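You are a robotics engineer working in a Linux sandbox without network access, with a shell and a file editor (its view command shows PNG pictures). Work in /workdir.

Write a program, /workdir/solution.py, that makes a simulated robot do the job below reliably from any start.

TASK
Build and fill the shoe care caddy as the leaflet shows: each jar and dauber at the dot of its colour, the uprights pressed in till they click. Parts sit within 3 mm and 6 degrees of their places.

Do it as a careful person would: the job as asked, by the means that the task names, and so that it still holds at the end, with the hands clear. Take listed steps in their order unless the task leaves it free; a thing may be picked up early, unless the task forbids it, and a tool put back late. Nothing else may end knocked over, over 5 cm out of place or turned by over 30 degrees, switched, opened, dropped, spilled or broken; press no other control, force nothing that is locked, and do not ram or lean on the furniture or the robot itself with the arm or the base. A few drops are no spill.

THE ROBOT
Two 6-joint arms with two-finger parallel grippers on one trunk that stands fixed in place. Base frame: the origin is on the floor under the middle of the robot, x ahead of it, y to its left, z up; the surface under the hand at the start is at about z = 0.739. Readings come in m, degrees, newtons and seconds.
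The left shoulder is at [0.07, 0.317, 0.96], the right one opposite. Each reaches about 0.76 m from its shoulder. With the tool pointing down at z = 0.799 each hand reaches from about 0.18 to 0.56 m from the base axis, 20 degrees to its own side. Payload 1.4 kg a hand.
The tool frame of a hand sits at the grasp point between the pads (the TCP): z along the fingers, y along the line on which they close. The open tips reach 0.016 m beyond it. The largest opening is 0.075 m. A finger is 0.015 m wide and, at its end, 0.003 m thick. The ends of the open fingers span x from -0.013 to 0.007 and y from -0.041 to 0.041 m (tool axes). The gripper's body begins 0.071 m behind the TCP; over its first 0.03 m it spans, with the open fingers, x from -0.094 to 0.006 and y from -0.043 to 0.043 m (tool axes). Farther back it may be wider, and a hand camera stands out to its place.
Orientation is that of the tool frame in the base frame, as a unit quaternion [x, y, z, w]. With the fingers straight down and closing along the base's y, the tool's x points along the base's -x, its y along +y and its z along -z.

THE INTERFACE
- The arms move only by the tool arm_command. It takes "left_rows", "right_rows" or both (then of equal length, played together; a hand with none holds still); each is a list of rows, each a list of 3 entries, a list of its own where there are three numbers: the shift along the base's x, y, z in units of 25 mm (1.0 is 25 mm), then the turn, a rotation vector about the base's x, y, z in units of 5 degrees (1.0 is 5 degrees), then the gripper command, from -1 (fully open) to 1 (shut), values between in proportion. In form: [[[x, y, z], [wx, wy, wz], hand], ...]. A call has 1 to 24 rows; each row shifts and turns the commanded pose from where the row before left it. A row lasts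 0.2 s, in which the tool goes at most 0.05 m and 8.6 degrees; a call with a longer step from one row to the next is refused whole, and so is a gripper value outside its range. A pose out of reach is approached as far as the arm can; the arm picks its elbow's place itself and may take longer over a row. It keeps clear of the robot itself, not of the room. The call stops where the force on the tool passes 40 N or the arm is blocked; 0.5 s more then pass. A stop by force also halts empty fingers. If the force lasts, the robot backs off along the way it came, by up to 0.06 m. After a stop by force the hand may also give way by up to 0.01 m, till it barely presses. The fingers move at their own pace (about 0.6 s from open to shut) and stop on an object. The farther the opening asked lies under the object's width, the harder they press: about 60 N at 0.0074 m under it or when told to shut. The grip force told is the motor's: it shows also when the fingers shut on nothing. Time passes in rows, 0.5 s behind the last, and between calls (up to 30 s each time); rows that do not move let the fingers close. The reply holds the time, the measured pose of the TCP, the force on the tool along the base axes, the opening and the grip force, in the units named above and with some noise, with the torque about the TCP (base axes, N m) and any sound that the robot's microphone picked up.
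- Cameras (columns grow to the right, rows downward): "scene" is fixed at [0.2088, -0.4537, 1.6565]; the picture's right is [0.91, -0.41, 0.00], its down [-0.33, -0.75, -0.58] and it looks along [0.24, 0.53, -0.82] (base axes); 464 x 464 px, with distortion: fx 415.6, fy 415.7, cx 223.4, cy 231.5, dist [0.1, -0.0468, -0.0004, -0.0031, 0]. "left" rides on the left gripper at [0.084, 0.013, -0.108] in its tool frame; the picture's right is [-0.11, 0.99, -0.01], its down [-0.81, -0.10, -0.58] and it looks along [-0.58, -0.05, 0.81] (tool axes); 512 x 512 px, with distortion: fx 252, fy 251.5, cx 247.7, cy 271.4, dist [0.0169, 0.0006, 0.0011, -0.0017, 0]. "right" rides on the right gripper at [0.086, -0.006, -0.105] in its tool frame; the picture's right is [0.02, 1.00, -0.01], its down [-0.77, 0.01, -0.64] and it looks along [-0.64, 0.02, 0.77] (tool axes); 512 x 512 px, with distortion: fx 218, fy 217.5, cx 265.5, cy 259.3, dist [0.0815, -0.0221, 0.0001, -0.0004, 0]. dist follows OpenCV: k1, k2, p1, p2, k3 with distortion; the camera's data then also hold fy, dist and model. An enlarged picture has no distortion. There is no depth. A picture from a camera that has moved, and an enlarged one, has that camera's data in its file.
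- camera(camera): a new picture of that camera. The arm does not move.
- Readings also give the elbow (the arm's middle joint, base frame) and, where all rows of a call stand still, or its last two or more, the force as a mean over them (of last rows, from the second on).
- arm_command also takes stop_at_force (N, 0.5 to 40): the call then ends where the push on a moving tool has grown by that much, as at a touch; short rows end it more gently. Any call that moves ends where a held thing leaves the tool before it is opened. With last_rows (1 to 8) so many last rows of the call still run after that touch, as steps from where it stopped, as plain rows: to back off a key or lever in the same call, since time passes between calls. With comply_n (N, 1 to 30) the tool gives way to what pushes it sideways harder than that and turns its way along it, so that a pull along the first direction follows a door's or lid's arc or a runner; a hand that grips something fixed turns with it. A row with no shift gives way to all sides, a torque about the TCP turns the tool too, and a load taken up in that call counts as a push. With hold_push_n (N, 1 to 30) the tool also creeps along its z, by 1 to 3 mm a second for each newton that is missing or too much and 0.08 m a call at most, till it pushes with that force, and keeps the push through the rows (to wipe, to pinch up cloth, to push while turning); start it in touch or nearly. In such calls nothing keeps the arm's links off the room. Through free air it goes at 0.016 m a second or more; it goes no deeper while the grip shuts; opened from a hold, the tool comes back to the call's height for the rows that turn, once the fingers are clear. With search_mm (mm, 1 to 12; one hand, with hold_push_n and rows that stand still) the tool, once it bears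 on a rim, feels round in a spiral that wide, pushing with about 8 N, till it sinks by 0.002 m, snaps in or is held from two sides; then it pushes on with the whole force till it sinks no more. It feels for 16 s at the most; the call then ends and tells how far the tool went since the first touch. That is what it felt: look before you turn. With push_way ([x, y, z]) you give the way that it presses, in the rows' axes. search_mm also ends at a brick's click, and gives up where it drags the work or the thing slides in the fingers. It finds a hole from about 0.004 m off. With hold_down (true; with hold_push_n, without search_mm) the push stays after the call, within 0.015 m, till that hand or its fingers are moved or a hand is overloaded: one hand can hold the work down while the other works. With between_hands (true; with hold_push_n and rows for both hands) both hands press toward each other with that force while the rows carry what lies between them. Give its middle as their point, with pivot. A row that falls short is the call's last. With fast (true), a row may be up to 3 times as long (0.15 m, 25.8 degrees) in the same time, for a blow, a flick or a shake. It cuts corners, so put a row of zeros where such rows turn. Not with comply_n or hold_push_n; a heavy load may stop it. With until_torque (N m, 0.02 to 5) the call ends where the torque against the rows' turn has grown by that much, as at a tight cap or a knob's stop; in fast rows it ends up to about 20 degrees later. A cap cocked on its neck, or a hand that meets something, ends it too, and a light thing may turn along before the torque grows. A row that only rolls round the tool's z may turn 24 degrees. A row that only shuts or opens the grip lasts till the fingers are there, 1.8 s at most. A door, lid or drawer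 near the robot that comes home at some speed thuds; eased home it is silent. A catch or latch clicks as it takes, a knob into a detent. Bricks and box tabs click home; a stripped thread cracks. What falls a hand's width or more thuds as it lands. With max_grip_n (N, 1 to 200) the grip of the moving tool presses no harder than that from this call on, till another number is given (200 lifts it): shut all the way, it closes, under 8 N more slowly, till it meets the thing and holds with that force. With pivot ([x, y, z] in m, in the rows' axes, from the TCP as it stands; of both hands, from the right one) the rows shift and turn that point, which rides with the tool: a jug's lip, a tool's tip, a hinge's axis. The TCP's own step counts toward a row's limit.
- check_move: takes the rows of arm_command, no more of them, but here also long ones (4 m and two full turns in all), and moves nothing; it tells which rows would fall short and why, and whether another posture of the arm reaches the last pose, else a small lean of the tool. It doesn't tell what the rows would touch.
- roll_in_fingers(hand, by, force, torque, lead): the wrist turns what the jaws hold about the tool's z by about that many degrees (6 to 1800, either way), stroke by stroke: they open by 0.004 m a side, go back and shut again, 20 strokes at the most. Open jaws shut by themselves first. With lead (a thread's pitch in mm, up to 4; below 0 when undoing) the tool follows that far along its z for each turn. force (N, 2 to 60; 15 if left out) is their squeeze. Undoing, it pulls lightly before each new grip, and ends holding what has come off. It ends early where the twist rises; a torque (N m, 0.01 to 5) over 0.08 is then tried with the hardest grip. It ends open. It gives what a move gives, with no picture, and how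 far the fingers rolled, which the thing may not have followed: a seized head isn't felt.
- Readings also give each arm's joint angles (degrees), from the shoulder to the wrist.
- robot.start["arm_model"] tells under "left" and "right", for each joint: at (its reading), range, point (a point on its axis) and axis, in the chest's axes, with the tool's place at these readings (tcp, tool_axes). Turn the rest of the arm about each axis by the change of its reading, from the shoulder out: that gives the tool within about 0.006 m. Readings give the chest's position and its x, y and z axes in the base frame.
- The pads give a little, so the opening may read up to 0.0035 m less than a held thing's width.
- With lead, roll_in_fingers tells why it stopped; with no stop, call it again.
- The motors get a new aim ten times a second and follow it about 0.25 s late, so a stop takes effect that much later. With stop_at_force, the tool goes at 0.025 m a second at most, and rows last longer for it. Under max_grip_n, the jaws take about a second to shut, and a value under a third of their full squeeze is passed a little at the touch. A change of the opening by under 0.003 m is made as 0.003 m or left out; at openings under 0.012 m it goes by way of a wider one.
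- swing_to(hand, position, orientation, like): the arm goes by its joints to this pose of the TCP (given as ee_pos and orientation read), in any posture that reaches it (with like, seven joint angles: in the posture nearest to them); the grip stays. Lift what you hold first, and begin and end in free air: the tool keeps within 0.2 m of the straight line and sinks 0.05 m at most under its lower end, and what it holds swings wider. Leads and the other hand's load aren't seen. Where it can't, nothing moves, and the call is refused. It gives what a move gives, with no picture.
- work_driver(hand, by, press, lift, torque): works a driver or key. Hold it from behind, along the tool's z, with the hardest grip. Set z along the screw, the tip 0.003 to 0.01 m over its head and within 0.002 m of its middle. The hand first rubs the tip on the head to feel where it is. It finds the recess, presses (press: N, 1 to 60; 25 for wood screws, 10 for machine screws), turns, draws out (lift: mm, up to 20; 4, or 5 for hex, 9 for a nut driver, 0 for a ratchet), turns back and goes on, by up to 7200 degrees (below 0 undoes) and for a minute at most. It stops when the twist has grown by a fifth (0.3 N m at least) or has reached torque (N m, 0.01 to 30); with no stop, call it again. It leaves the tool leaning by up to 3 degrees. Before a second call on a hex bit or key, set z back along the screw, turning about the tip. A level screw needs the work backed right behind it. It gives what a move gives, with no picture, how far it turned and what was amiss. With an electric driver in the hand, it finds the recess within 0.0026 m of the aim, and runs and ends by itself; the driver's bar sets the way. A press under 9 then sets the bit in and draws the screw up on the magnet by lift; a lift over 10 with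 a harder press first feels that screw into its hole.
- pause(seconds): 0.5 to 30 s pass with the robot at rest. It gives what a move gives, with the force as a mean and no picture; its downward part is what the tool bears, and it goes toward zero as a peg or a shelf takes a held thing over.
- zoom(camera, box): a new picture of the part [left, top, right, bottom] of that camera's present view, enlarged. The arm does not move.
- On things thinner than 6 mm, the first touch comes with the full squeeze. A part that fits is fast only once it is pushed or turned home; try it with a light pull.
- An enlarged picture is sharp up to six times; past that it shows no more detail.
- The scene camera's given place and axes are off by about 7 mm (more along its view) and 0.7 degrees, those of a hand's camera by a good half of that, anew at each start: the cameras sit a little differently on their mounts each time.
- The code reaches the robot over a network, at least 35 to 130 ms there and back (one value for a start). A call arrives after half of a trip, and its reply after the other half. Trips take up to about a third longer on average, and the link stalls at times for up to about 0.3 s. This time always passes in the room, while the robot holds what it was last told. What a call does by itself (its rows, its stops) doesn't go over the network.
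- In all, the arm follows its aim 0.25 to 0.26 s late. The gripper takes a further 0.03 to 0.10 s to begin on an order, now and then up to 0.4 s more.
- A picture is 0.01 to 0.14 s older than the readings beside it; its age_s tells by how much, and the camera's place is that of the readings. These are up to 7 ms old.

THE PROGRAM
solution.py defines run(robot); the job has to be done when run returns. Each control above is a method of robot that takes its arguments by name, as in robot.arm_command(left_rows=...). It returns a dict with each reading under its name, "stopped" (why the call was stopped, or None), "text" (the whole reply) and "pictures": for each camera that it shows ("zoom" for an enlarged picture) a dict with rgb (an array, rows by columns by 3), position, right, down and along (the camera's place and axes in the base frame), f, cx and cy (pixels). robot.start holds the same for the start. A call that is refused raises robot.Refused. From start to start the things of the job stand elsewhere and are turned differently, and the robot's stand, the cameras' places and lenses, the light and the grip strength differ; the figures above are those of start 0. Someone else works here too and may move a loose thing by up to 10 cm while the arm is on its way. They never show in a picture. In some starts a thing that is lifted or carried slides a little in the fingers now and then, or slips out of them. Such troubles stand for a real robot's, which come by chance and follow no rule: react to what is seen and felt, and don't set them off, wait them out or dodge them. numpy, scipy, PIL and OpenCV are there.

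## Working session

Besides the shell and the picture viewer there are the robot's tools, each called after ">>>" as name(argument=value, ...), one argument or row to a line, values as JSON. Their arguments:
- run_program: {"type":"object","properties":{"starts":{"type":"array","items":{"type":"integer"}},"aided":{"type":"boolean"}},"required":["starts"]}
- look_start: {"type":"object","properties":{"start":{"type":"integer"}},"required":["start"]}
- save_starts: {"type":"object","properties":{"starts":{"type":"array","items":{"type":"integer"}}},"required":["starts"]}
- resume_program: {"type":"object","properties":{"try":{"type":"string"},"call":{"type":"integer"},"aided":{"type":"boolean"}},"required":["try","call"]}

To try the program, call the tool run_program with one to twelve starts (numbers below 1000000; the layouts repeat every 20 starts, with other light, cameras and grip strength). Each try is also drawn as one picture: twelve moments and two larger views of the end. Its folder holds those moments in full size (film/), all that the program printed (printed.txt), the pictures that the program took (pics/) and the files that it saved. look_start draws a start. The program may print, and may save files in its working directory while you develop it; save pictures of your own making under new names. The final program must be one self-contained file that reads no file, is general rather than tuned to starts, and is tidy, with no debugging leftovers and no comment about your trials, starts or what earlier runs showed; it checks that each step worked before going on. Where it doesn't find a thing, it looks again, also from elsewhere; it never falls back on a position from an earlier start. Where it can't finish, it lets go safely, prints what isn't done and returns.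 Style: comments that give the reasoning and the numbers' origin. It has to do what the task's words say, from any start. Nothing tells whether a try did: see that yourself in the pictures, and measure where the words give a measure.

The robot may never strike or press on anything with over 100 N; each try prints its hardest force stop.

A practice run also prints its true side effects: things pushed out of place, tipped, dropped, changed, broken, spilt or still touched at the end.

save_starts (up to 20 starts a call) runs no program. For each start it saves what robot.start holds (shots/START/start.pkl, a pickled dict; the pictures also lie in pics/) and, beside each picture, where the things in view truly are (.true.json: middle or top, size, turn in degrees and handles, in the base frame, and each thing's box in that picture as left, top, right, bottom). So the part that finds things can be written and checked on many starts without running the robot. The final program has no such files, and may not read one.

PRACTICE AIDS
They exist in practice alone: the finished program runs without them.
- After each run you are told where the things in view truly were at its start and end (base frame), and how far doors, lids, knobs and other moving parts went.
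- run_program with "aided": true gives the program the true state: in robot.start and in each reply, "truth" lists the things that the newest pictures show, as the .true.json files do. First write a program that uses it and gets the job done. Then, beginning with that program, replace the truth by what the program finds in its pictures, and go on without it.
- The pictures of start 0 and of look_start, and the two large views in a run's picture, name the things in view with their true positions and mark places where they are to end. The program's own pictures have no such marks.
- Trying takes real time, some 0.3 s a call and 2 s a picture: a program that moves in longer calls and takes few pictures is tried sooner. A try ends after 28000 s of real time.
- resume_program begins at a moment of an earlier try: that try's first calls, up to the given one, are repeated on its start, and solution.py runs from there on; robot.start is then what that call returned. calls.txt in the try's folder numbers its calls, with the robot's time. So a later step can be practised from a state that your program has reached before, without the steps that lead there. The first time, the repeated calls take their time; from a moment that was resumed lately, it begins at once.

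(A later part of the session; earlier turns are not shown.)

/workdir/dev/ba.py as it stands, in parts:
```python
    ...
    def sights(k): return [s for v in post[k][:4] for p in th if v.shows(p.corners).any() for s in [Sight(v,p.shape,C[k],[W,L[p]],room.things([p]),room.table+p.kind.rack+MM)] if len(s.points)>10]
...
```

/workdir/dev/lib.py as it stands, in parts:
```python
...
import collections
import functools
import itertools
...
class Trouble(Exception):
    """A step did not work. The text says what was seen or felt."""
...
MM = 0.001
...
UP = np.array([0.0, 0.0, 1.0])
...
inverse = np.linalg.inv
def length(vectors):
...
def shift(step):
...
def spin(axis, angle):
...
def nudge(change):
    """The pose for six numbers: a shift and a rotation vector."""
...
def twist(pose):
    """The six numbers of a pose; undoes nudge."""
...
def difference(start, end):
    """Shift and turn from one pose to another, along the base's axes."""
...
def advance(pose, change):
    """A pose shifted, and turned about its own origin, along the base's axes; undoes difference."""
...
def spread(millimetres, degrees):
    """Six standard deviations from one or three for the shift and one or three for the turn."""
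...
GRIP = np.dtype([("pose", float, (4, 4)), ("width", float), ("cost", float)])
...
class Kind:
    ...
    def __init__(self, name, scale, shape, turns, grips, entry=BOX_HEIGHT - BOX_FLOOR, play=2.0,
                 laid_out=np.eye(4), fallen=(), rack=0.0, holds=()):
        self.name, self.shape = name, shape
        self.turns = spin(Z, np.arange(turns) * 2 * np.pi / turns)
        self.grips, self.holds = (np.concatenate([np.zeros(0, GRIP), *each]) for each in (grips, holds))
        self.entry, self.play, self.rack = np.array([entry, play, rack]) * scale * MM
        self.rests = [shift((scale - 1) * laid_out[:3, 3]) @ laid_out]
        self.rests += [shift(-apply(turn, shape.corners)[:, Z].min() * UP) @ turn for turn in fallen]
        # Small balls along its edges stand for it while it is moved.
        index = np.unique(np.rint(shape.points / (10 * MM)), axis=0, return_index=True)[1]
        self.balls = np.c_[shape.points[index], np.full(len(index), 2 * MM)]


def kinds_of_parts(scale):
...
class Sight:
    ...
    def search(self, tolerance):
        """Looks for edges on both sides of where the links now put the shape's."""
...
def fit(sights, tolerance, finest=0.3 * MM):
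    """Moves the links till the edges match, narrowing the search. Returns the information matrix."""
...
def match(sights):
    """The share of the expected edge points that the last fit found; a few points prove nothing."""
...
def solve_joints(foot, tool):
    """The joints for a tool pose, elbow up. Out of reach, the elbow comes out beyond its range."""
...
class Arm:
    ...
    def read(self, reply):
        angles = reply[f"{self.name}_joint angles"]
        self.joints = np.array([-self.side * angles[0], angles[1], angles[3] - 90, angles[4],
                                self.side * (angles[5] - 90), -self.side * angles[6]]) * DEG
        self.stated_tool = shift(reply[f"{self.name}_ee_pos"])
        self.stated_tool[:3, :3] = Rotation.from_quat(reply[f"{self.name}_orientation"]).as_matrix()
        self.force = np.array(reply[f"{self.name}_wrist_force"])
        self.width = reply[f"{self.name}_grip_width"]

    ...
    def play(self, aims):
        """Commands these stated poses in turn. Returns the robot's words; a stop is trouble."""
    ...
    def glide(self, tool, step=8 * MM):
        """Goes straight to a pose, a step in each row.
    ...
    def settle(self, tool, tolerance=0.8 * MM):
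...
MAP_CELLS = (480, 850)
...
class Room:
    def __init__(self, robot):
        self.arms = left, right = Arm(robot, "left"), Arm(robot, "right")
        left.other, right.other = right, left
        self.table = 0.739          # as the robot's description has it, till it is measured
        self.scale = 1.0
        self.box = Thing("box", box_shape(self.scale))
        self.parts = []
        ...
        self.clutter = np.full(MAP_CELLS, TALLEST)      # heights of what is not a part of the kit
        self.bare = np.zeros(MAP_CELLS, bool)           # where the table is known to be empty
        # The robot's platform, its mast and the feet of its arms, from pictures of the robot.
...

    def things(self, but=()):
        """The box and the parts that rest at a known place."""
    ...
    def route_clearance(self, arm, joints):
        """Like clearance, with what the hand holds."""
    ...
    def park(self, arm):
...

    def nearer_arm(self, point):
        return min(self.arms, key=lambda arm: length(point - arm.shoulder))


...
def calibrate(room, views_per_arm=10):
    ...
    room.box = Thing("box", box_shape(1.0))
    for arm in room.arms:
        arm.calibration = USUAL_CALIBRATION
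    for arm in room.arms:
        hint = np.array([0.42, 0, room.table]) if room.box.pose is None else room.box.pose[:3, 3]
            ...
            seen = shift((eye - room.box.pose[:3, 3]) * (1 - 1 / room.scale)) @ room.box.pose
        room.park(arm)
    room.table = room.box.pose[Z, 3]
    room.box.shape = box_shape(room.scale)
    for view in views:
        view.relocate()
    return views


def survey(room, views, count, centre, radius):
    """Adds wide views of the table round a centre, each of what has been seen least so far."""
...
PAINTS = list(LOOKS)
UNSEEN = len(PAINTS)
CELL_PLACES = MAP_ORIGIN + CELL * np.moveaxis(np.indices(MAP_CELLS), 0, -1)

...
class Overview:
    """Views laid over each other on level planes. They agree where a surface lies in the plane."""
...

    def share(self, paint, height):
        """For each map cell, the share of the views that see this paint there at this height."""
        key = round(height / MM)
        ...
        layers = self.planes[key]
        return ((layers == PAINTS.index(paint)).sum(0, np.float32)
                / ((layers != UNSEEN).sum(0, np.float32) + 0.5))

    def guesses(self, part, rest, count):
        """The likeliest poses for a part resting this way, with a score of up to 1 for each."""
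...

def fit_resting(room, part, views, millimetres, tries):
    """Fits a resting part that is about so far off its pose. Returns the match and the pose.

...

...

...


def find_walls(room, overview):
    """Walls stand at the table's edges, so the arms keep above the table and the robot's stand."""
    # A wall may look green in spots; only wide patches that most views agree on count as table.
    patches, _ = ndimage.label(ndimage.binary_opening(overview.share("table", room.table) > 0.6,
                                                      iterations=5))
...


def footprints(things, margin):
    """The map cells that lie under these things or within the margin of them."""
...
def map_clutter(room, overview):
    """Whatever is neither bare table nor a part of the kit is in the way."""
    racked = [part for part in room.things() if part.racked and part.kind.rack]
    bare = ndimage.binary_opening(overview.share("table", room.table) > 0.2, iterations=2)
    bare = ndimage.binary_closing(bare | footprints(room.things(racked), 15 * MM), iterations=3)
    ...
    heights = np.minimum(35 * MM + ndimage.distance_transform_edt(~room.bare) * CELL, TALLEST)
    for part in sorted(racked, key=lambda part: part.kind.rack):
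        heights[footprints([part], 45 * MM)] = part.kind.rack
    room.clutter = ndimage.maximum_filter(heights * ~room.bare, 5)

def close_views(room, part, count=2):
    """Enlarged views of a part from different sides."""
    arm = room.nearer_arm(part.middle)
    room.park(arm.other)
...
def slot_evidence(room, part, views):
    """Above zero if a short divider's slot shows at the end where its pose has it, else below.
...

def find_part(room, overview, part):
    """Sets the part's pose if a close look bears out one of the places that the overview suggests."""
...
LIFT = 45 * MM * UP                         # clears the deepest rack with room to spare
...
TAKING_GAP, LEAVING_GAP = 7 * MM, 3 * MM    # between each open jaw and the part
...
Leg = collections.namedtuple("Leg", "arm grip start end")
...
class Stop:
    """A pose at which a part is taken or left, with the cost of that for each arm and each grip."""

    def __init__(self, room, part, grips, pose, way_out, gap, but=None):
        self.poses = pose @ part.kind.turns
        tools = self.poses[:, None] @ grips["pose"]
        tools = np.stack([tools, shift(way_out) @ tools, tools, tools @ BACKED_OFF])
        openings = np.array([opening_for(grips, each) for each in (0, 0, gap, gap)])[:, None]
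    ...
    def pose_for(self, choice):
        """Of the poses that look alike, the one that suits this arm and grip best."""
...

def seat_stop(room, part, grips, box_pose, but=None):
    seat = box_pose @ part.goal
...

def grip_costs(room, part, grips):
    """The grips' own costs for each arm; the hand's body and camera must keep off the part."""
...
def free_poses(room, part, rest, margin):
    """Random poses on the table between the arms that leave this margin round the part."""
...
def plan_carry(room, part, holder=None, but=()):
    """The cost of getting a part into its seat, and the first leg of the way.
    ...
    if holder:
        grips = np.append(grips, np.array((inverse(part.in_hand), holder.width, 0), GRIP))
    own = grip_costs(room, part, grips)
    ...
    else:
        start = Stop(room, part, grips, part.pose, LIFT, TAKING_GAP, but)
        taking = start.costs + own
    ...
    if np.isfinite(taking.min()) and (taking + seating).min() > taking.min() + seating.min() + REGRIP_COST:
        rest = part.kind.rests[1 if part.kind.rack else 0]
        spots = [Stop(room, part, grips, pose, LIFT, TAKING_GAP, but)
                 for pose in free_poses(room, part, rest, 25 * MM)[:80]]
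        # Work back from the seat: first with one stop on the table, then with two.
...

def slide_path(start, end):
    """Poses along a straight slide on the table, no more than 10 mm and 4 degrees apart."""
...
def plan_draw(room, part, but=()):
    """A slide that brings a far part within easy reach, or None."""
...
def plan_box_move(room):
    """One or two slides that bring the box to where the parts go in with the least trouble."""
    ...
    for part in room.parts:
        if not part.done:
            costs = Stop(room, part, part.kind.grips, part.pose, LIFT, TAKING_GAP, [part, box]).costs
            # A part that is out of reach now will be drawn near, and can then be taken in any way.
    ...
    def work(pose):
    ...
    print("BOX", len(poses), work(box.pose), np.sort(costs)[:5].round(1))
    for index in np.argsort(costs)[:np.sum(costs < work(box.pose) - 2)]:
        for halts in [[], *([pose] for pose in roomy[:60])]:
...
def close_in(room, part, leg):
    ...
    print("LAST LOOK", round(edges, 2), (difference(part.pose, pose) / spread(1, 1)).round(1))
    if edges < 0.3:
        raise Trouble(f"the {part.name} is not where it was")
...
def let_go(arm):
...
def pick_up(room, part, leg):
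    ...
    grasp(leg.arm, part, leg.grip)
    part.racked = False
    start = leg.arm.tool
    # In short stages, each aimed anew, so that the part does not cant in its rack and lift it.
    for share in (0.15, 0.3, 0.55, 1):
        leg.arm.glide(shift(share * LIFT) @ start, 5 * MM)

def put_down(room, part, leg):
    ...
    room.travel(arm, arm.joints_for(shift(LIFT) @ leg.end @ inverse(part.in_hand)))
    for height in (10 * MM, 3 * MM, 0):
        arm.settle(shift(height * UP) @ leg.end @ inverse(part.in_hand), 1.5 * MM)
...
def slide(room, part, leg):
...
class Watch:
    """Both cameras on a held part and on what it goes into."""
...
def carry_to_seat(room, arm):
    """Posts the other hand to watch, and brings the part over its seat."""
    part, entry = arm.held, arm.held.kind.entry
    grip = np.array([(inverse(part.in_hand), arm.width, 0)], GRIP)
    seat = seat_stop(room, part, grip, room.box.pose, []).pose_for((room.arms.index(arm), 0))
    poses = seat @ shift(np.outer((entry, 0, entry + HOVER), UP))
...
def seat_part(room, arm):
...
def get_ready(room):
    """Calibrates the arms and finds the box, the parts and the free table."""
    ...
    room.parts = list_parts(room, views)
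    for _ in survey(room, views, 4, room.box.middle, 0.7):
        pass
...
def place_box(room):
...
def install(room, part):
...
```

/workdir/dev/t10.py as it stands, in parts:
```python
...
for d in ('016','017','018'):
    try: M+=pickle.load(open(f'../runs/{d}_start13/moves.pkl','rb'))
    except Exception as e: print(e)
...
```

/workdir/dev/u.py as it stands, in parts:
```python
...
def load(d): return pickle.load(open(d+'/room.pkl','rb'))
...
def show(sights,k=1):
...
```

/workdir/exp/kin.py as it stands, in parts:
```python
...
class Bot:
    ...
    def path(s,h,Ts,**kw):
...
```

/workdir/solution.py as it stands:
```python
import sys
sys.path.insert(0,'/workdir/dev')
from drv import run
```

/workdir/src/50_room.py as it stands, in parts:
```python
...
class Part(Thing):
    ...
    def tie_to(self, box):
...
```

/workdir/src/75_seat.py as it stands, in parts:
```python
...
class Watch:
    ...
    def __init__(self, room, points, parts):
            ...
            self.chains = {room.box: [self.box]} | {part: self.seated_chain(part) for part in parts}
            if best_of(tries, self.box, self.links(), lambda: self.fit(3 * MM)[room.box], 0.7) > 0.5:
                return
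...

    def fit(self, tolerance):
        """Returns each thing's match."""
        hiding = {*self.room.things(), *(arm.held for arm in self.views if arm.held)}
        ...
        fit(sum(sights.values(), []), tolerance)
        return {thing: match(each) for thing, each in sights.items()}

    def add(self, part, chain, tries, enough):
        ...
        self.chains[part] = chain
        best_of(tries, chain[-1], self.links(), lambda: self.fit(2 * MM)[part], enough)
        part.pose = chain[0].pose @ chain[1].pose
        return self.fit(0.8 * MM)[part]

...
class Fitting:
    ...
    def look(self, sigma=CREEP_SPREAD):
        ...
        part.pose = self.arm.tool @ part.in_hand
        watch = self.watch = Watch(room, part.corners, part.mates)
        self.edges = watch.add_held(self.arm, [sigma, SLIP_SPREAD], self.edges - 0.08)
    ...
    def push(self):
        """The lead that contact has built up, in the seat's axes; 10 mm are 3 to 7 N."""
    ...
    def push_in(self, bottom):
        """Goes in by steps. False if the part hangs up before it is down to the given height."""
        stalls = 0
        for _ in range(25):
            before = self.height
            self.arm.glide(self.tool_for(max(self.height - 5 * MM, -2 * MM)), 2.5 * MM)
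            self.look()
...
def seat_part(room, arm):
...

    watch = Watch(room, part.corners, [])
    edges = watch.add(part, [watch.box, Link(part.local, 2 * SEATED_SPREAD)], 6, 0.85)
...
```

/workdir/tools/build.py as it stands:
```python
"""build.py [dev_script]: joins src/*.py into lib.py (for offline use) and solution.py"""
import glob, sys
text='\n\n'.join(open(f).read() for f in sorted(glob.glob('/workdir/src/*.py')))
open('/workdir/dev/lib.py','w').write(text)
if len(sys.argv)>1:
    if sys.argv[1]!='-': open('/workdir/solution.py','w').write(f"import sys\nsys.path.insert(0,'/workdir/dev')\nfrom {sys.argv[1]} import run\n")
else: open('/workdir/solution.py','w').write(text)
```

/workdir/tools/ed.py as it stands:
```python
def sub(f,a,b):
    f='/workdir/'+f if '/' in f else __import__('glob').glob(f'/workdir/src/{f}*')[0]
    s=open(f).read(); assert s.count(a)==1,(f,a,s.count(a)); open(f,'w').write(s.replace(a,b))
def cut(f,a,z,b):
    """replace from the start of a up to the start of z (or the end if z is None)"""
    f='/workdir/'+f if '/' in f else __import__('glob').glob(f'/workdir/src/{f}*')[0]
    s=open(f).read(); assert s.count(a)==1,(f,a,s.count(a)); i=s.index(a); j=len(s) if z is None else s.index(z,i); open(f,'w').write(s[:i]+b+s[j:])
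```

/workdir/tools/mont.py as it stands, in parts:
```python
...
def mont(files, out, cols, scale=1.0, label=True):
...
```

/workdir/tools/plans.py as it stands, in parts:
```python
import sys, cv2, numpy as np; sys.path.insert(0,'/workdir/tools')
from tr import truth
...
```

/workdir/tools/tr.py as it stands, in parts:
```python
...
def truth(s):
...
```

```bash
cd /workdir && cat > /tmp/e.py <<'E'
import sys; sys.path.insert(0,'/workdir/tools')
from ed import *
sub('75','lambda: self.fit(3 * MM)[room.box], 0.7)','lambda: self.fit(3 * MM, *self.chains), 0.7)')
sub('75','''    def fit(self, tolerance):
        """Returns each thing's match."""''','''    def fit(self, tolerance, *judged):
        """Fits all things together, and returns the match of those to be judged."""''')
sub('75','return {thing: match(each) for thing, each in sights.items()}','return match([sight for thing in judged for sight in sights[thing]])')
sub('75','self.fit(2 * MM)[part]','self.fit(2 * MM, part)')
sub('75','self.fit(0.8 * MM)[part]','self.fit(0.8 * MM, part)')
sub('75','Watch(room, part.corners, [])','Watch(room, part.corners, part.mates)')
E
python /tmp/e.py
cat > dev/drv.py <<'E'
"""development driver: logging, checkpoints, overlays, score from the truth"""
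import lib, pickle, time, traceback, os, re, sys
from lib import *
sys.path.insert(0,'/workdir/tools'); from mont import mont
np.set_printoptions(precision=2,suppress=True,linewidth=200)
CFG=eval(open('/workdir/dev/cfg.txt').read())
class Spy:
    def __init__(s,robot,n=0): s.robot=robot; s.start=robot.start; s.Refused=robot.Refused; s.n=n; s.last=None
    def call(s,n,k):
        r=getattr(s.robot,n)(**k); s.n+=1; s.last=r
        if r.get('truth'): TRUTH.append((s.n,r['truth']))
        extra=[l for l in r['text'].split('\n') if 'hear' in l or 'sound' in l]
        if r.get('stopped') or extra: print('!!',s.n,r.get('stopped') or '',*extra)
        return r
    def __getattr__(s,n):
        if n.startswith('__'): raise AttributeError(n)
        return lambda **k: s.call(n,k)
    def __getstate__(s): return dict(n=s.n)
def overlay(sights,name):
    from u import show
    mont(show(sights),name,2)
def wrap(owner,name,after):
    f=getattr(owner,name)
    def g(*a,**k):
        try: return f(*a,**k)
        finally: after(*a)
    setattr(owner,name,g)
def hook():
    def looked(f,*a):
        if not hasattr(f,'seat'): return
        t=twist(inverse(f.seat)@f.part.pose)/spread(1,1)
        print('  %d'%SPY[0].n,'off %.1f %.1f %.1f rot %.1f %.1f %.1f'%tuple(t),'push %.0f %.0f %.0f'%tuple(f.push()*1000),'m',*['%d'%(100*s.found.mean()) if len(s.found) else '-' for s in LAST[::-1]])
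    wrap(lib.Fitting,'look',looked)
    wrap(lib.Watch,'add',lambda w,*a: overlay(LAST,'w%04d.jpg'%SPY[0].n))
    def fitted(s,*a): LAST[:]=s
    wrap(lib,'fit',fitted)
    wrap(lib,'fit_resting',lambda room,part,views,*a: len(views)<4 and overlay(LAST,'r%04d.jpg'%SPY[0].n))
    wrap(lib.Arm,'play',lambda a,aims: MOVES.append((SPY[0].n,a.name,len(aims),solve_joints(shift(a.shoulder),a.aim),solve_joints(shift(a.shoulder),a.stated_tool),a.joints,SPY[0].last.get(a.name+'_wrist_force'),a.held and a.held.name,a.width)))
LAST=[];MOVES=[];TRUTH=[];SPY=[]
def save(room,tag):
    n=SPY[0].n; print('CHECKPOINT',n,tag,'cpu %.0f'%time.process_time()); pickle.dump(room,open('cp%d.pkl'%n,'wb'))
def resume():
    room=pickle.load(open('/workdir/runs/%s/cp%d.pkl'%CFG['resume'],'rb')); K=kinds_of_parts(room.scale)
    for a in room.arms: a.robot=SPY[0]; a.clicks=0
    for p in [room.box]+room.parts:
        p.kind=K[p.kind.name]; p.shape=p.kind.shape
        if 'pose' in vars(p): P=vars(p).pop('pose'); p.box=room.box if p.done else None; p.pose=nudge(twist(P)); p.mates=p.mates[:1 if p.name=='peg' else 2]
    return room
def run(robot):
    hook(); out=sys.stdout; sys.stdout=open('log.txt','w',buffering=1); SPY[:]=[Spy(robot,CFG['resume'][1] if CFG.get('resume') else 0)]
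    try:
        if CFG.get('resume'): room=resume()
        else:
            room=Room(SPY[0]); lib.get_ready(room); save(room,'ready'); lib.place_box(room)
        for part in [p for p in room.parts if not p.done and p.name not in CFG.get('skip',())][:CFG.get('count',99)]:
            save(room,part.name); lib.install(room,part)
        save(room,'end')
        for a in room.arms: room.park(a)
    except Exception: print('CRASH',repr(sys.exception()),[(f.name,f.lineno) for f in traceback.extract_tb(sys.exception().__traceback__) if f.name!='g'])
    for c in ('scene','left','right'): SPY[0].camera(camera=c)
    sys.stdout=out; pickle.dump(MOVES,open('moves.pkl','wb')); pickle.dump(TRUTH,open('truth.pkl','wb'))
E
echo "dict(resume=('018_start13',909),skip=['red jar'])" > dev/cfg.txt; python tools/build.py drv; cd dev; python -c "import drv"
```

```text
(no output)
```

>>> resume_program(
  try="018_start13",
  call=909,
  aided=true,
)

```text
start 13: the program ran to its end; ended at 1353 s after 279 calls; force stops 0; side effects: none; picture: runs/019_start13/film.png
truly, at the start (base frame, m): caddy box middle [0.465, -0.01, 0.75], turned -142.0 degrees; long divider middle [0.541, -0.221, 0.751], turned -94.0 degrees; short divider middle [0.466, -0.216, 0.751], turned 176.0 degrees; short divider middle [0.504, -0.219, 0.751], turned 176.0 degrees; shine brush middle [0.389, -0.342, 0.754], turned -140.0 degrees; handle bar middle [0.685, 0.062, 0.741], turned 100.0 degrees; black cream jar middle [0.471, 0.414, 0.754], turned 107.0 degrees; black cream dauber middle [0.504, 0.19, 0.784], turned -98.0 degrees; brown cream jar middle [0.29, 0.316, 0.754], turned -19.0 degrees; brown cream dauber middle [0.486, 0.238, 0.784], turned -97.0 degrees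; red cream jar middle [0.647, 0.252, 0.754], turned -79.0 degrees; red cream dauber middle [0.467, 0.286, 0.784], turned -133.0 degrees; peg middle [0.637, -0.226, 0.745], turned -130.0 degrees; peg middle [0.604, -0.265, 0.745], turned -130.0 degrees; upright middle [0.527, 0.299, 0.808], turned 111.0 degrees; upright middle [0.557, 0.22, 0.808], turned 111.0 degrees
truly, at the end (base frame, m): caddy box middle [0.311, 0.007, 0.75], turned -92.0 degrees; long divider middle [0.303, 0.007, 0.754], turned 88.0 degrees; short divider middle [0.278, 0.04, 0.754], turned -93.0 degrees; short divider middle [0.275, -0.023, 0.754], turned -93.0 degrees; shine brush middle [0.334, 0.006, 0.762], turned -94.0 degrees; handle bar middle [0.304, 0.007, 0.856], turned 88.0 degrees; black cream jar middle [0.274, 0.072, 0.762], turned 45.0 degrees; black cream dauber middle [0.437, 0.029, 0.745], turned -159.0 degrees; brown cream jar middle [0.273, 0.009, 0.762], turned -156.0 degrees; brown cream dauber middle [0.375, 0.005, 0.787], turned -129.0 degrees; red cream jar middle [0.647, 0.252, 0.754], turned -79.0 degrees; red cream dauber middle [0.4, -0.045, 0.745], turned 178.0 degrees; peg middle [0.295, -0.106, 0.868], turned -94.0 degrees; peg middle [0.303, 0.12, 0.868], turned -90.0 degrees; upright middle [0.299, -0.106, 0.811], turned 88.0 degrees; upright middle [0.308, 0.12, 0.811], turned 87.0 degrees
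```

```bash
cd /workdir && tools/L
```

```text
019_start13

# 909 upright; PLAN upright 1.5 left False; LAST LOOK 0.99 [ 3. -4. 2. -0.2 0.2 -2.8]; GRASP 18.2 18.5; !! 982 heard: snap; SEATED 0.94 [-0.2 -0. 1.1 -0. 0. 0.1] True; 
# 988 bar; PLAN bar inf left False; LAST LOOK 0.98 [-0.5 1. 0. 0.1 0. 0.1]; AGAIN bar 0.53 [14. 9.2 -0. 0.6 0.4 23.5]; PLAN bar 3.3 left False; LAST LOOK 0.74 [ 2.1 0.6 1. -0.3 -0.2 1.4]; GRASP 32.9 33.6; SEATED 0.9 [0.2 0.5 1.2 0.2 0. 0.1] True; 
# 1074 peg; PLAN peg 3.0 right False; LAST LOOK 1.0 [ 0.4 -1.6 1. -0. 0. 0. ]; GRASP 13.6 15.0; SEATED 0.92 [ 1. -1. -1.1 0.1 -2. 0. ] True; 
# 1128 peg; PLAN peg 4.1 right False; LAST LOOK 1.0 [-0.9 -3.6 1. 0. -0. -5.1]; GRASP 13.3 15.0; SEATED 0.94 [ 0.6 -0.5 -1.4 -0.2 -1.7 -0. ] True; 
# 1183 end; 
```

```bash
cd /workdir && cat > tools/hist.py <<'E'
"""hist.py run name...: how the true pose of things changed over the calls"""
import pickle,sys,glob
d=sorted(glob.glob('/workdir/runs/'+sys.argv[1]+'*'))[0]; T=pickle.load(open(d+'/truth.pkl','rb'))
for name in sys.argv[2:]:
    seen=[]; print(name,end=': ')
    for n,L in T:
        for t in L:
            if name in t['name']:
                c=[round(x*1000) for x in t['centre']]
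                if all(max(abs(a-b) for a,b in zip(c,s))>4 for s in seen[-3:]): seen.append(c); print(n,*c,'t%d'%t['tilt'],end='; ')
    print()
E
python tools/hist.py 019 "black cream dauber" "red cream dauber" "brown cream dauber" "bar"
```

```text
black cream dauber: 910 640 87 745 t90; 1000 453 35 745 t90; 1001 437 29 745 t90; 
red cream dauber: 910 400 -45 745 t90; 
brown cream dauber: 910 375 4 787 t0; 
bar: 910 685 62 741 t0; 1000 527 11 741 t0; 1001 522 11 741 t0; 1019 519 13 749 t1; 1020 522 11 767 t0; 1021 522 11 786 t0; 1023 302 0 900 t0; 1024 306 -4 905 t0; 1028 299 6 893 t1; 1034 304 6 894 t0; 1038 303 9 888 t1; 1049 304 8 883 t0; 1055 304 8 874 t0; 1061 304 8 865 t0; 1064 304 8 860 t0; 
```

View /workdir/runs/019_start13/film.png

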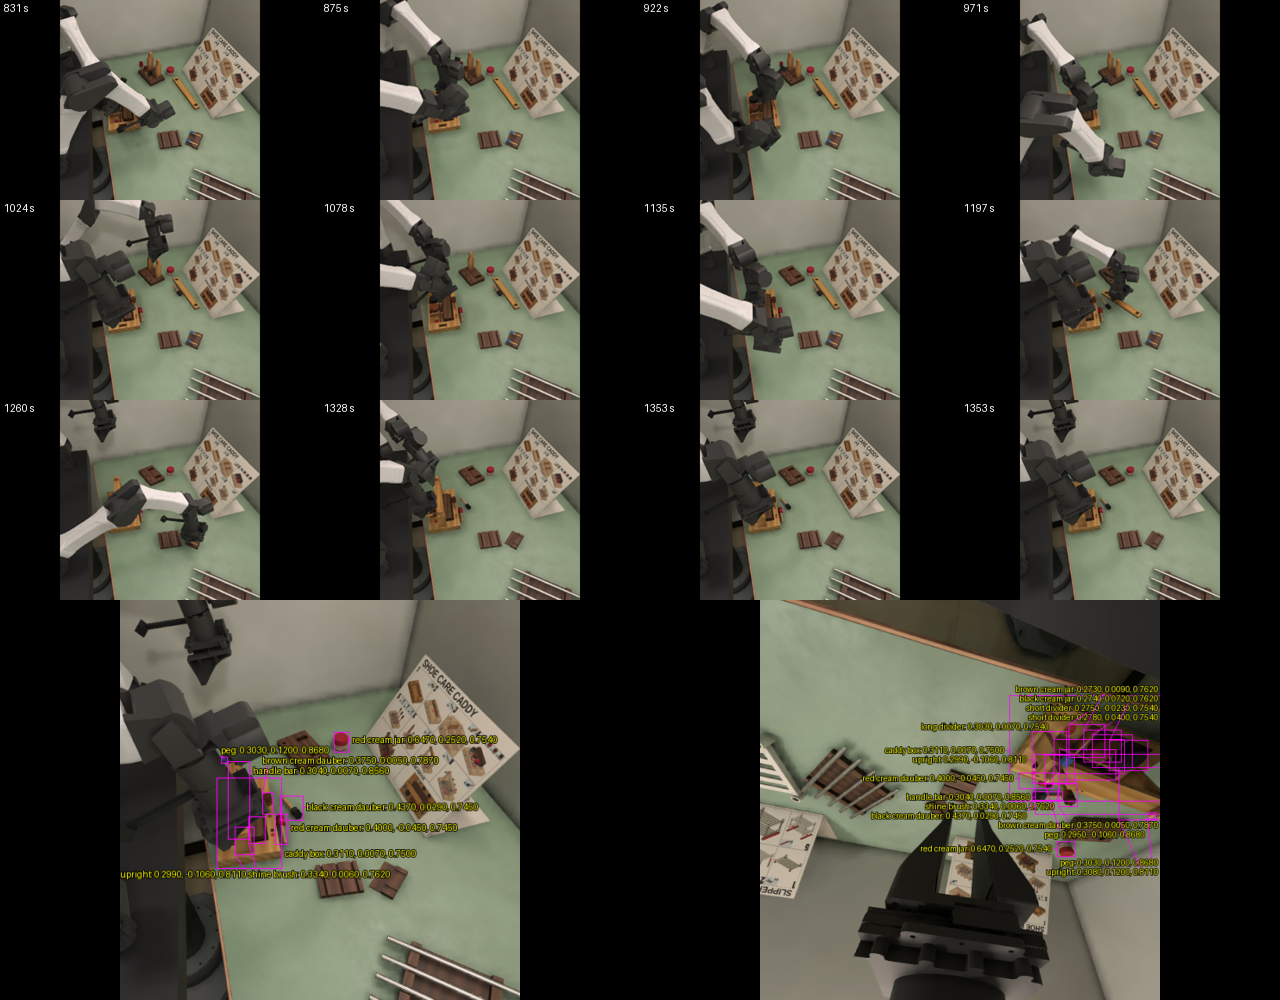

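```bash
cd /workdir && cat > /tmp/e.py <<'E'
import sys; sys.path.insert(0,'/workdir/tools')
from ed import *
sub('50','''    def nearer_arm(self, point):
        return min(self.arms, key=lambda arm: length(point - arm.shoulder))''','''    def free_arms(self):
        return [arm for arm in self.arms if not arm.held]''')
sub('55','''    for arm in room.arms:
        for _ in range(count):
            seen''','''    for arm in room.free_arms():
        room.park(arm.other)
        for _ in range(count):
            seen''')
sub('55','''            yield
        room.park(arm)
''','''    return views
''')
sub('60','''    def share(self, paint, height):
        """For each map cell, the share of the views that see this paint there at this height."""''','''    def share(self, paint, height, if_unseen=0):
        """For each map cell, the share of the views that see this paint there at this height."""''')
sub('60','''        return ((layers == PAINTS.index(paint)).sum(0, np.float32)
''','''        return (((layers == PAINTS.index(paint)).sum(0, np.float32) + 0.5 * if_unseen)
''')
sub('60','overview.share("table", room.table) > 0.6','overview.share("table", room.table, room.bare) > 0.6')
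sub('60','overview.share("table", room.table) > 0.2','overview.share("table", room.table, room.bare) > 0.2')
sub('60','''    for part in sorted(racked, key=lambda part: part.kind.rack):
        heights[footprints([part], 45 * MM)] = part.kind.rack
    room.clutter = ndimage.maximum_filter(heights * ~room.bare, 5)''','''    for part in sorted(racked, key=lambda part: part.kind.rack):
        room.racks[footprints([part], 45 * MM)] = part.kind.rack
    room.clutter = ndimage.maximum_filter(np.where(room.racks, room.racks, heights) * ~room.bare, 5)''')
sub('50','''        self.bare = np''','''        self.racks = np.zeros(MAP_CELLS)                # heights of the racks that parts stood in
        self.bare = np''')
sub('60','arm = room.nearer_arm(part.middle)','arm = min(room.free_arms(), key=lambda arm: length(part.middle - arm.shoulder))')
sub('60','''CELL_PLACES = MAP''','''# The right shape in the right place matches to 0.8 and more, a wrong one to 0.6 at most.
FOUND = 0.7
CELL_PLACES = MAP''')
cut('60','def find_part(room',None,'''def look_closely(room, part, millimetres, other_views=()):
    """Whether the part rests within about that distance of its pose, which is then corrected."""
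    views = close_views(room, part)
    edges, pose = fit_resting(room, part, [*views, *other_views], millimetres, 2 * millimetres)
    print("CLOSE", part.name, round(edges, 2), (difference(part.pose, pose) / spread(1, 1)).round()[[0, 1, 5]])
    if edges > FOUND:
        part.pose = pose
        if part.kind.name == "short divider" and not part.done and slot_evidence(room, part, views) < 0:
            part.pose = pose @ spin(Z, np.pi)
    return edges > FOUND


def find_part(room, overview, part, rests):
    """Whether a close look bears out one of the places that the overview suggests for the part."""
    candidates = []
    for rest in rests:
        part.racked = rest is part.kind.rests[0]
        for colour, part.pose in overview.guesses(part, rest, 4):
            edges, pose = fit_resting(room, part, overview.views, 3, 3)
            # The kit is laid out round its box; far things are more likely to be something else.
            candidates.append((colour + edges - 0.5 * length(part.middle - room.box.middle), pose, part.racked))
    for _, part.pose, part.racked in sorted(candidates, key=lambda candidate: -candidate[0])[:3]:
        with contextlib.suppress(Trouble):
            if look_closely(room, part, 3, overview.views):
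                return True
    return False


def is_there(room, overview, part):
    edges, pose = fit_resting(room, part, overview.views, 3, 3)
    if edges > FOUND:
        part.pose = pose
    return edges > FOUND or look_closely(room, part, 6)


def take_stock(room, views):
    """Checks where everything is, finds what is not there, and maps the free table."""
    overview, box_pose = Overview(room, views), room.box.pose
    find_walls(room, overview)
    if not (is_there(room, overview, room.box) or find_part(room, overview, room.box, room.box.kind.rests)):
        room.box.pose = box_pose
        raise Trouble("the box is not to be found")
    for part in room.things(but=[room.box]):
        if not is_there(room, overview, part):
            part.box, part.pose, part.done = None, None, False
    # Large things come first, so that no small one is seen in a piece of them; fallen ones come last.
    for rests in (slice(0, 1), slice(1, None)):
        for part in sorted(room.parts, key=lambda part: -part.shape.size.prod()):
            if part.pose is None and not find_part(room, overview, part, part.kind.rests[rests]):
                part.pose = None
    find_walls(room, overview)
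    map_clutter(room, overview)
''')
sub('65','''def grip_costs(''','''def present_grip(arm):
    return np.array([(inverse(arm.held.in_hand), arm.width, 0)], GRIP)


def grip_costs(''')
sub('65','np.append(grips, np.array((inverse(part.in_hand), holder.width, 0), GRIP))','np.append(grips, present_grip(holder))')
sub('75','''    part, entry = arm.held, arm.held.kind.entry
    grip = np.array([(inverse(part.in_hand), arm.width, 0)], GRIP)
''','''    part, entry, grip = arm.held, arm.held.kind.entry, present_grip(arm)
''')
sub('75','''        stalls = 0
        for _ in range(25):''','''        # A peg has no floor under it, so it is aimed at its place and not beyond.
        deepest, stalls = 0 if self.part.kind.name == "peg" else -2 * MM, 0
        for _ in range(25):''')
sub('75','max(self.height - 5 * MM, -2 * MM)','max(self.height - 5 * MM, deepest)')
sub('70','if edges < 0.3:','if edges < 0.6:')
sub('70','''    part.racked = False
''','''    part.racked = False
    part.tie_to(None)
''')
cut('70','''    for height in (10 * MM, 3 * MM, 0):''','def slide','''    arm.settle(shift(8 * MM * UP) @ leg.end @ inverse(part.in_hand), 1.5 * MM)
    # The part may have slid in the fingers, so it is lowered till the arm stops following.
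    free_lead = arm.lead
    for _ in range(12):
        if (arm.lead - free_lead)[Z] > -6 * MM:
            arm.glide(shift(-4 * MM * UP) @ arm.tool, 2 * MM)
    arm.play([advance(arm.stated_tool, free_lead)])
    part.pose = leg.end
    let_go(arm)


def set_aside(room, arm):
    """Lays what the hand holds on a free spot, in whichever way suits the grip."""
    part, grip, choice = arm.held, present_grip(arm), (room.arms.index(arm), 0)
    spots = [Stop(room, part, grip, pose, LIFT, TAKING_GAP, [part])
             for rest in part.kind.on_table for pose in free_poses(room, part, rest, 25 * MM)[:40]]
    spot = min(spots, key=lambda spot: spot.costs[choice], default=None)
    if spot is None or np.isinf(spot.costs[choice]):
        raise Trouble(f"there is no place to lay the {part.name}")
    put_down(room, part, Leg(arm, grip[0], None, spot.pose_for(choice)))


def back_away(room, arm):
    """Gets a hand clear after a step has failed, and notes if it has lost its part."""
    if arm.held and arm.width < 1.5 * MM:
        arm.held.pose, arm.held = None, None
    if room.route_clearance(arm, arm.joints) < 8 * MM or (arm.opening == 0 and not arm.held):
        if arm.held:
            arm.glide(shift(way_out(room, arm.held, arm.tool @ arm.held.in_hand)) @ arm.tool)
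        else:
            let_go(arm)


''')
sub('70','''    start = leg.arm.tool
''','''    start, lift = leg.arm.tool, way_out(room, part, part.pose)
''')
sub('70','shift(share * LIFT) @ start','shift(share * lift) @ start')
sub('65','''def seat_stop(''','''def way_out(room, part, pose):
    """The step that frees a part: back the way it came if it is in its seat, else up."""
    seat = room.box.pose @ part.goal
    return seat[:3, :3] @ LIFT if length(pose[:3, 3] - seat[:3, 3]) < part.kind.entry + 5 * MM else LIFT


def seat_stop(''')
sub('65','def __init__(self, room, part, grips, pose, way_out, gap, but=None):','def __init__(self, room, part, grips, pose, lift, gap, but=None):')
sub('65','shift(way_out) @ tools','shift(lift) @ tools')
sub('65','start = Stop(room, part, grips, part.pose, LIFT, TAKING_GAP, but)','start = Stop(room, part, grips, part.pose, way_out(room, part, part.pose), TAKING_GAP, but)')
sub('65','''        rest = part.kind.rests[1 if part.kind.rack else 0]
''','')
sub('65','free_poses(room, part, rest, 25 * MM)[:80]','free_poses(room, part, part.kind.on_table[0], 25 * MM)[:80]')
sub('25','''        # Small balls along''','''        self.on_table = self.rests[1:] if rack else self.rests
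        # Small balls along''')
sub('00','import functools','import contextlib\nimport functools')
cut('80','''    for _ in survey(room, views, 4''',None,'''    take_stock(room, survey(room, views, 4, room.box.middle, 0.7))


def place_box(room):
    for leg in plan_box_move(room):
        slide(room, room.box, leg._replace(start=room.box.pose))
        if not look_closely(room, room.box, 6):
            raise Trouble("the box is not where it was left")


def advance_part(room, part):
    """Takes a part one leg further on its way into the box."""
    if part.pose is None:
        raise Trouble(f"the {part.name} is not to be seen")
    holder = next((arm for arm in room.arms if arm.held is part), None)
    cost, leg = plan_carry(room, part, holder)
    print("PLAN", round(cost, 1), leg.arm.name, leg.end is not None)
    if cost > 4 and not holder and len(part.kind.holds) and (draw := plan_draw(room, part)):
        slide(room, part, draw)
        stray = 20
    elif np.isinf(cost):
        raise Trouble(f"there is no way to bring the {part.name} to its place")
    else:
        if not holder:
            pick_up(room, part, leg)
        if leg.end is None:
            carry_to_seat(room, leg.arm)
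            seat_part(room, leg.arm)
            return
        put_down(room, part, leg)
        stray = 5
    if not look_closely(room, part, stray):
        raise Trouble(f"the {part.name} is not where it was left")


def recover(room, failures):
    """Frees the hands and looks at everything anew; the more often it has failed, the closer."""
    for arm in room.arms:
        back_away(room, arm)
    for arm in room.arms:
        # A grip that keeps failing is given up, so that the part is taken anew.
        if arm.held and failures % 3 == 0:
            set_aside(room, arm)
    take_stock(room, survey(room, [], min(3 + failures, 7), room.box.middle, 0.7))


def build(room):
    """Takes the leaflet's steps in their order. Gives up when one of them has failed eight times."""
    failures, troubled, box_placed = collections.Counter(), False, False
    while part := next((part for part in room.parts if not part.done), None):
        try:
            if troubled:
                recover(room, failures[part])
                troubled = False
            elif not box_placed:
                box_placed = True
                place_box(room)
            else:
                advance_part(room, part)
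        except Trouble as trouble:
            print(f"Trouble: {trouble}.")
            failures[part] += 1
            troubled = True
            if failures[part] == 8:
                return


def run(robot):
    room = Room(robot)
    for _ in range(3):
        try:
            get_ready(room)
            build(room)
            break
        except Trouble as trouble:
            print(f"Trouble: {trouble}.")
    for step, arm in itertools.product((back_away, set_aside, Room.park), room.arms):
        with contextlib.suppress(Trouble):
            if arm.held or step is not set_aside:
                step(room, arm)
    missing = [part.name for part in room.parts if not part.done] if room.parts else ["all parts"]
    print(f"Not done: {', '.join(missing)}." if missing else "The caddy is built and filled.")
''')
sub('65','''        if not part.done:
            costs = Stop''','''        if part.pose is not None and not part.done:
            costs = Stop''')
sub('65','work(box.pose) - 2)','work(box.pose) - 3)')
cut('dev/drv.py','''        if CFG.get('resume'): room=resume()''','    except Exception','''        step=lib.advance_part
        lib.advance_part=lambda room,part: (save(room,part.name),step(room,part))
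        if CFG.get('resume'): room=resume(); lib.Room.__init__=lambda s,r: vars(s).update(vars(room)); lib.get_ready=lib.place_box=lambda room: None
        lib.run(SPY[0])
''')
sub('dev/drv.py',"pickle.dump(room,open('cp%d.pkl'%n,'wb'))","pickle.dump(room,gzip.open('cp%d.pkl'%n,'wb',1))")
sub('dev/drv.py',"pickle.load(open('/workdir/runs/%s/cp%d.pkl'","pickle.load(gzip.open('/workdir/runs/%s/cp%d.pkl'")
sub('dev/drv.py',"os, re, sys","os, re, sys, gzip")
cut('dev/drv.py',"        if 'pose' in vars(p)","    return room","")
E
python /tmp/e.py; cat > tools/score.py <<'E'
"""score.py run...: true end errors in the box frame (aided drv runs)"""
import pickle,sys,glob,numpy as np
def goals():
    G=[('long divider',0,-8,21.7),('brush',0,24.8,30.3),('bar',0,-8,130.5)]
    for s in(-1,1): G+=[('short divider',s*33.7,-37.2,21.7),('upright',s*121,-8,83.1),('peg',s*121,-14.65,144.3)]
    for x in(-67.45,0,67.45): G+=[('jar',x,-41.1,30.5),('dauber',x,67.9,57)]
    return G
def errors(things):
    b=[t for t in things if t['name']=='caddy box'][-1]; s=b['size'][0]/277.5*1000; a=np.radians(b['yaw']); out=[]
    P=np.array([t['centre'] for t in things])*1000-np.array(b['centre'])*1000+(0,0,18*s)
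    P=P@np.array([[np.cos(a),-np.sin(a),0],[np.sin(a),np.cos(a),0],[0,0,1]])
    for n,*g in goals():
        c=[(np.linalg.norm(p-np.multiply(g,s)),*(p-np.multiply(g,s)),t['tilt'],0 if n in('jar','dauber') else (t['yaw']-b['yaw']+90)%180-90) for p,t in zip(P,things) if t['name'].endswith(n)]
        out.append((n,*(min(c) if c else [np.nan]*6)))
    return out
def final(d):
    T=pickle.load(open(d+'/truth.pkl','rb')); return [t for n,L in T[-7:] for t in L]
if __name__=='__main__':
    for d in sorted(x for a in sys.argv[1:] for x in glob.glob('/workdir/runs/'+a+'*')):
        print(d[14:],*['%s%.1f'%(n[:2],e)+('!t%d,y%d'%(t,y) if max(t*(n!='peg'),abs(y))>3 else '') for n,e,_,_,_,t,y in errors(final(d))])
E
cat > tools/L <<'E'
#!/usr/bin/env python3
"""L run : outline of the logs of runs with this prefix;  L run a b : all lines of calls a..b"""
import sys,glob,re,os
for d in sorted(glob.glob('/workdir/runs/'+sys.argv[1]+'*')):
    L=open(d+'/log.txt').read().splitlines(); n=0; out=[]
    if len(sys.argv)>2:
        for l in L:
            m=re.match(r'(?:  |CHECKPOINT |!! )(\d+)',l); n=int(m[1]) if m else n
            if int(sys.argv[2])<=n<=int(sys.argv[3]): print(re.sub(' +',' ',l))
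        continue
    for l in L:
        w=l.split(); l=re.sub(' +',' ',l)
        if l.startswith(' ') or w[0] in('GRASP',) or l.endswith('heard: snap'): continue
        if w[0]=='CLOSE':
            e=float(re.search(r' ([\d.]+) \[',l)[1]); out.append('%d'%(e*100) if e>.78 else '(%s)'%l[6:])
        elif w[0]=='CHECKPOINT': out.append('|%s%s'%(w[1],w[-3][:2]))
        elif w[0]=='PLAN': out.append(w[2][0].upper()+w[1]+('' if w[3]=='False' else 'via'))
        elif w[0]=='LAST':
            if float(w[2])<.8: out.append('(%s)'%l)
        elif w[0]=='SEATED':
            v=[float(x) for x in re.search(r'\[(.*)\]',l)[1].split()]
            if float(w[1])<.7 or max(map(abs,v[:3]))>1.4: out.append('(%s)'%l)
        else: out.append('{%s}'%l[:260])
    print(d[14:],*out)
    if os.path.exists(d+'/truth.pkl'): sys.stdout.flush(); os.system('python /workdir/tools/score.py %s | cut -d" " -f2-'%d[14:])
E
echo "dict()" > dev/cfg.txt; python tools/build.py drv; cd dev; python -c "import drv"; python -m pyflakes lib.py 2>&1 | head
```

```text
python3.13: No module named pyflakes
```

>>> run_program(
  starts=[0,1],
  aided=true,
)

```text
start 0: the program ran to its end; ended at 2593 s after 1328 calls; force stops 0; side effects: none; picture: runs/020_start0/film.png
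truly, at the start (base frame, m): caddy box middle [0.378, 0.208, 0.758], turned -174.0 degrees; long divider middle [0.431, -0.074, 0.759], turned -118.0 degrees; short divider middle [0.348, -0.05, 0.759], turned 152.0 degrees; short divider middle [0.385, -0.069, 0.759], turned 152.0 degrees; shine brush middle [0.682, -0.233, 0.763], turned -178.0 degrees; handle bar middle [0.641, 0.178, 0.747], turned -98.0 degrees; black cream jar middle [0.569, 0.565, 0.763], turned 86.0 degrees; black cream dauber middle [0.406, 0.426, 0.796], turned -102.0 degrees; brown cream jar middle [0.615, 0.459, 0.763], turned -103.0 degrees; brown cream dauber middle [0.407, 0.484, 0.796], turned -92.0 degrees; red cream jar middle [0.282, 0.511, 0.763], turned -123.0 degrees; red cream dauber middle [0.405, 0.368, 0.796], turned 56.0 degrees; peg middle [0.55, 0.019, 0.752], turned -63.0 degrees; peg middle [0.572, -0.024, 0.752], turned -63.0 degrees; upright middle [0.476, 0.472, 0.824], turned -89.0 degrees; upright middle [0.474, 0.377, 0.824], turned -90.0 degrees
truly, at the end (base frame, m): caddy box middle [0.378, 0.208, 0.758], turned -174.0 degrees; long divider middle [0.377, 0.216, 0.762], turned -174.0 degrees; short divider middle [0.338, 0.243, 0.762], turned -174.0 degrees; short divider middle [0.409, 0.251, 0.762], turned -173.0 degrees; shine brush middle [0.311, -0.135, 0.763], turned -158.0 degrees; handle bar middle [0.641, 0.178, 0.747], turned -98.0 degrees; black cream jar middle [0.569, 0.565, 0.763], turned 86.0 degrees; black cream dauber middle [0.406, 0.426, 0.796], turned -102.0 degrees; brown cream jar middle [0.615, 0.459, 0.763], turned -103.0 degrees; brown cream dauber middle [0.407, 0.484, 0.796], turned -92.0 degrees; red cream jar middle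 [0.282, 0.511, 0.763], turned -123.0 degrees; red cream dauber middle [0.405, 0.368, 0.796], turned 56.0 degrees; peg middle [0.55, 0.019, 0.752], turned -63.0 degrees; peg middle [0.572, -0.024, 0.752], turned -63.0 degrees; upright middle [0.476, 0.472, 0.824], turned -89.0 degrees; upright middle [0.474, 0.377, 0.824], turned -90.0 degrees

start 1: the program ran to its end; ended at 2454 s after 1243 calls; force stops 0; side effects: none; picture: runs/020_start1/film.png
truly, at the start (base frame, m): caddy box middle [0.427, 0.195, 0.759], turned -11.0 degrees; long divider middle [0.418, -0.138, 0.76], turned -128.0 degrees; short divider middle [0.355, -0.089, 0.76], turned 142.0 degrees; short divider middle [0.387, -0.114, 0.76], turned -39.0 degrees; shine brush middle [0.38, -0.285, 0.763], turned 9.0 degrees; handle bar middle [0.626, 0.277, 0.749], turned 81.0 degrees; black cream jar middle [0.558, 0.591, 0.763], turned -75.0 degrees; black cream dauber middle [0.453, 0.395, 0.795], turned -53.0 degrees; brown cream jar middle [0.61, 0.493, 0.763], turned -37.0 degrees; brown cream dauber middle [0.436, 0.446, 0.795], turned -169.0 degrees; red cream jar middle [0.364, 0.578, 0.763], turned -92.0 degrees; red cream dauber middle [0.469, 0.343, 0.795], turned -106.0 degrees; peg middle [0.635, -0.059, 0.753], turned -86.0 degrees; peg middle [0.639, -0.108, 0.753], turned -86.0 degrees; upright middle [0.5, 0.457, 0.82], turned 108.0 degrees; upright middle [0.527, 0.372, 0.82], turned -73.0 degrees
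truly, at the end (base frame, m): caddy box middle [0.3, 0.062, 0.759], turned -5.0 degrees; long divider middle [0.3, 0.055, 0.763], turned 175.0 degrees; short divider middle [0.264, 0.029, 0.763], turned -4.0 degrees; short divider middle [0.331, 0.024, 0.763], turned -5.0 degrees; shine brush middle [0.255, -0.378, 0.764], turned 9.0 degrees; handle bar middle [0.626, 0.277, 0.749], turned 81.0 degrees; black cream jar middle [0.558, 0.591, 0.763], turned -75.0 degrees; black cream dauber middle [0.453, 0.395, 0.795], turned -53.0 degrees; brown cream jar middle [0.61, 0.493, 0.763], turned -37.0 degrees; brown cream dauber middle [0.436, 0.446, 0.795], turned -169.0 degrees; red cream jar middle [0.364, 0.578, 0.763], turned -92.0 degrees; red cream dauber middle [0.469, 0.343, 0.795], turned -106.0 degrees; peg middle [0.635, -0.059, 0.753], turned -86.0 degrees; peg middle [0.639, -0.108, 0.753], turned -86.0 degrees; upright middle [0.5, 0.457, 0.82], turned 108.0 degrees; upright middle [0.527, 0.372, 0.82], turned -73.0 degrees
```

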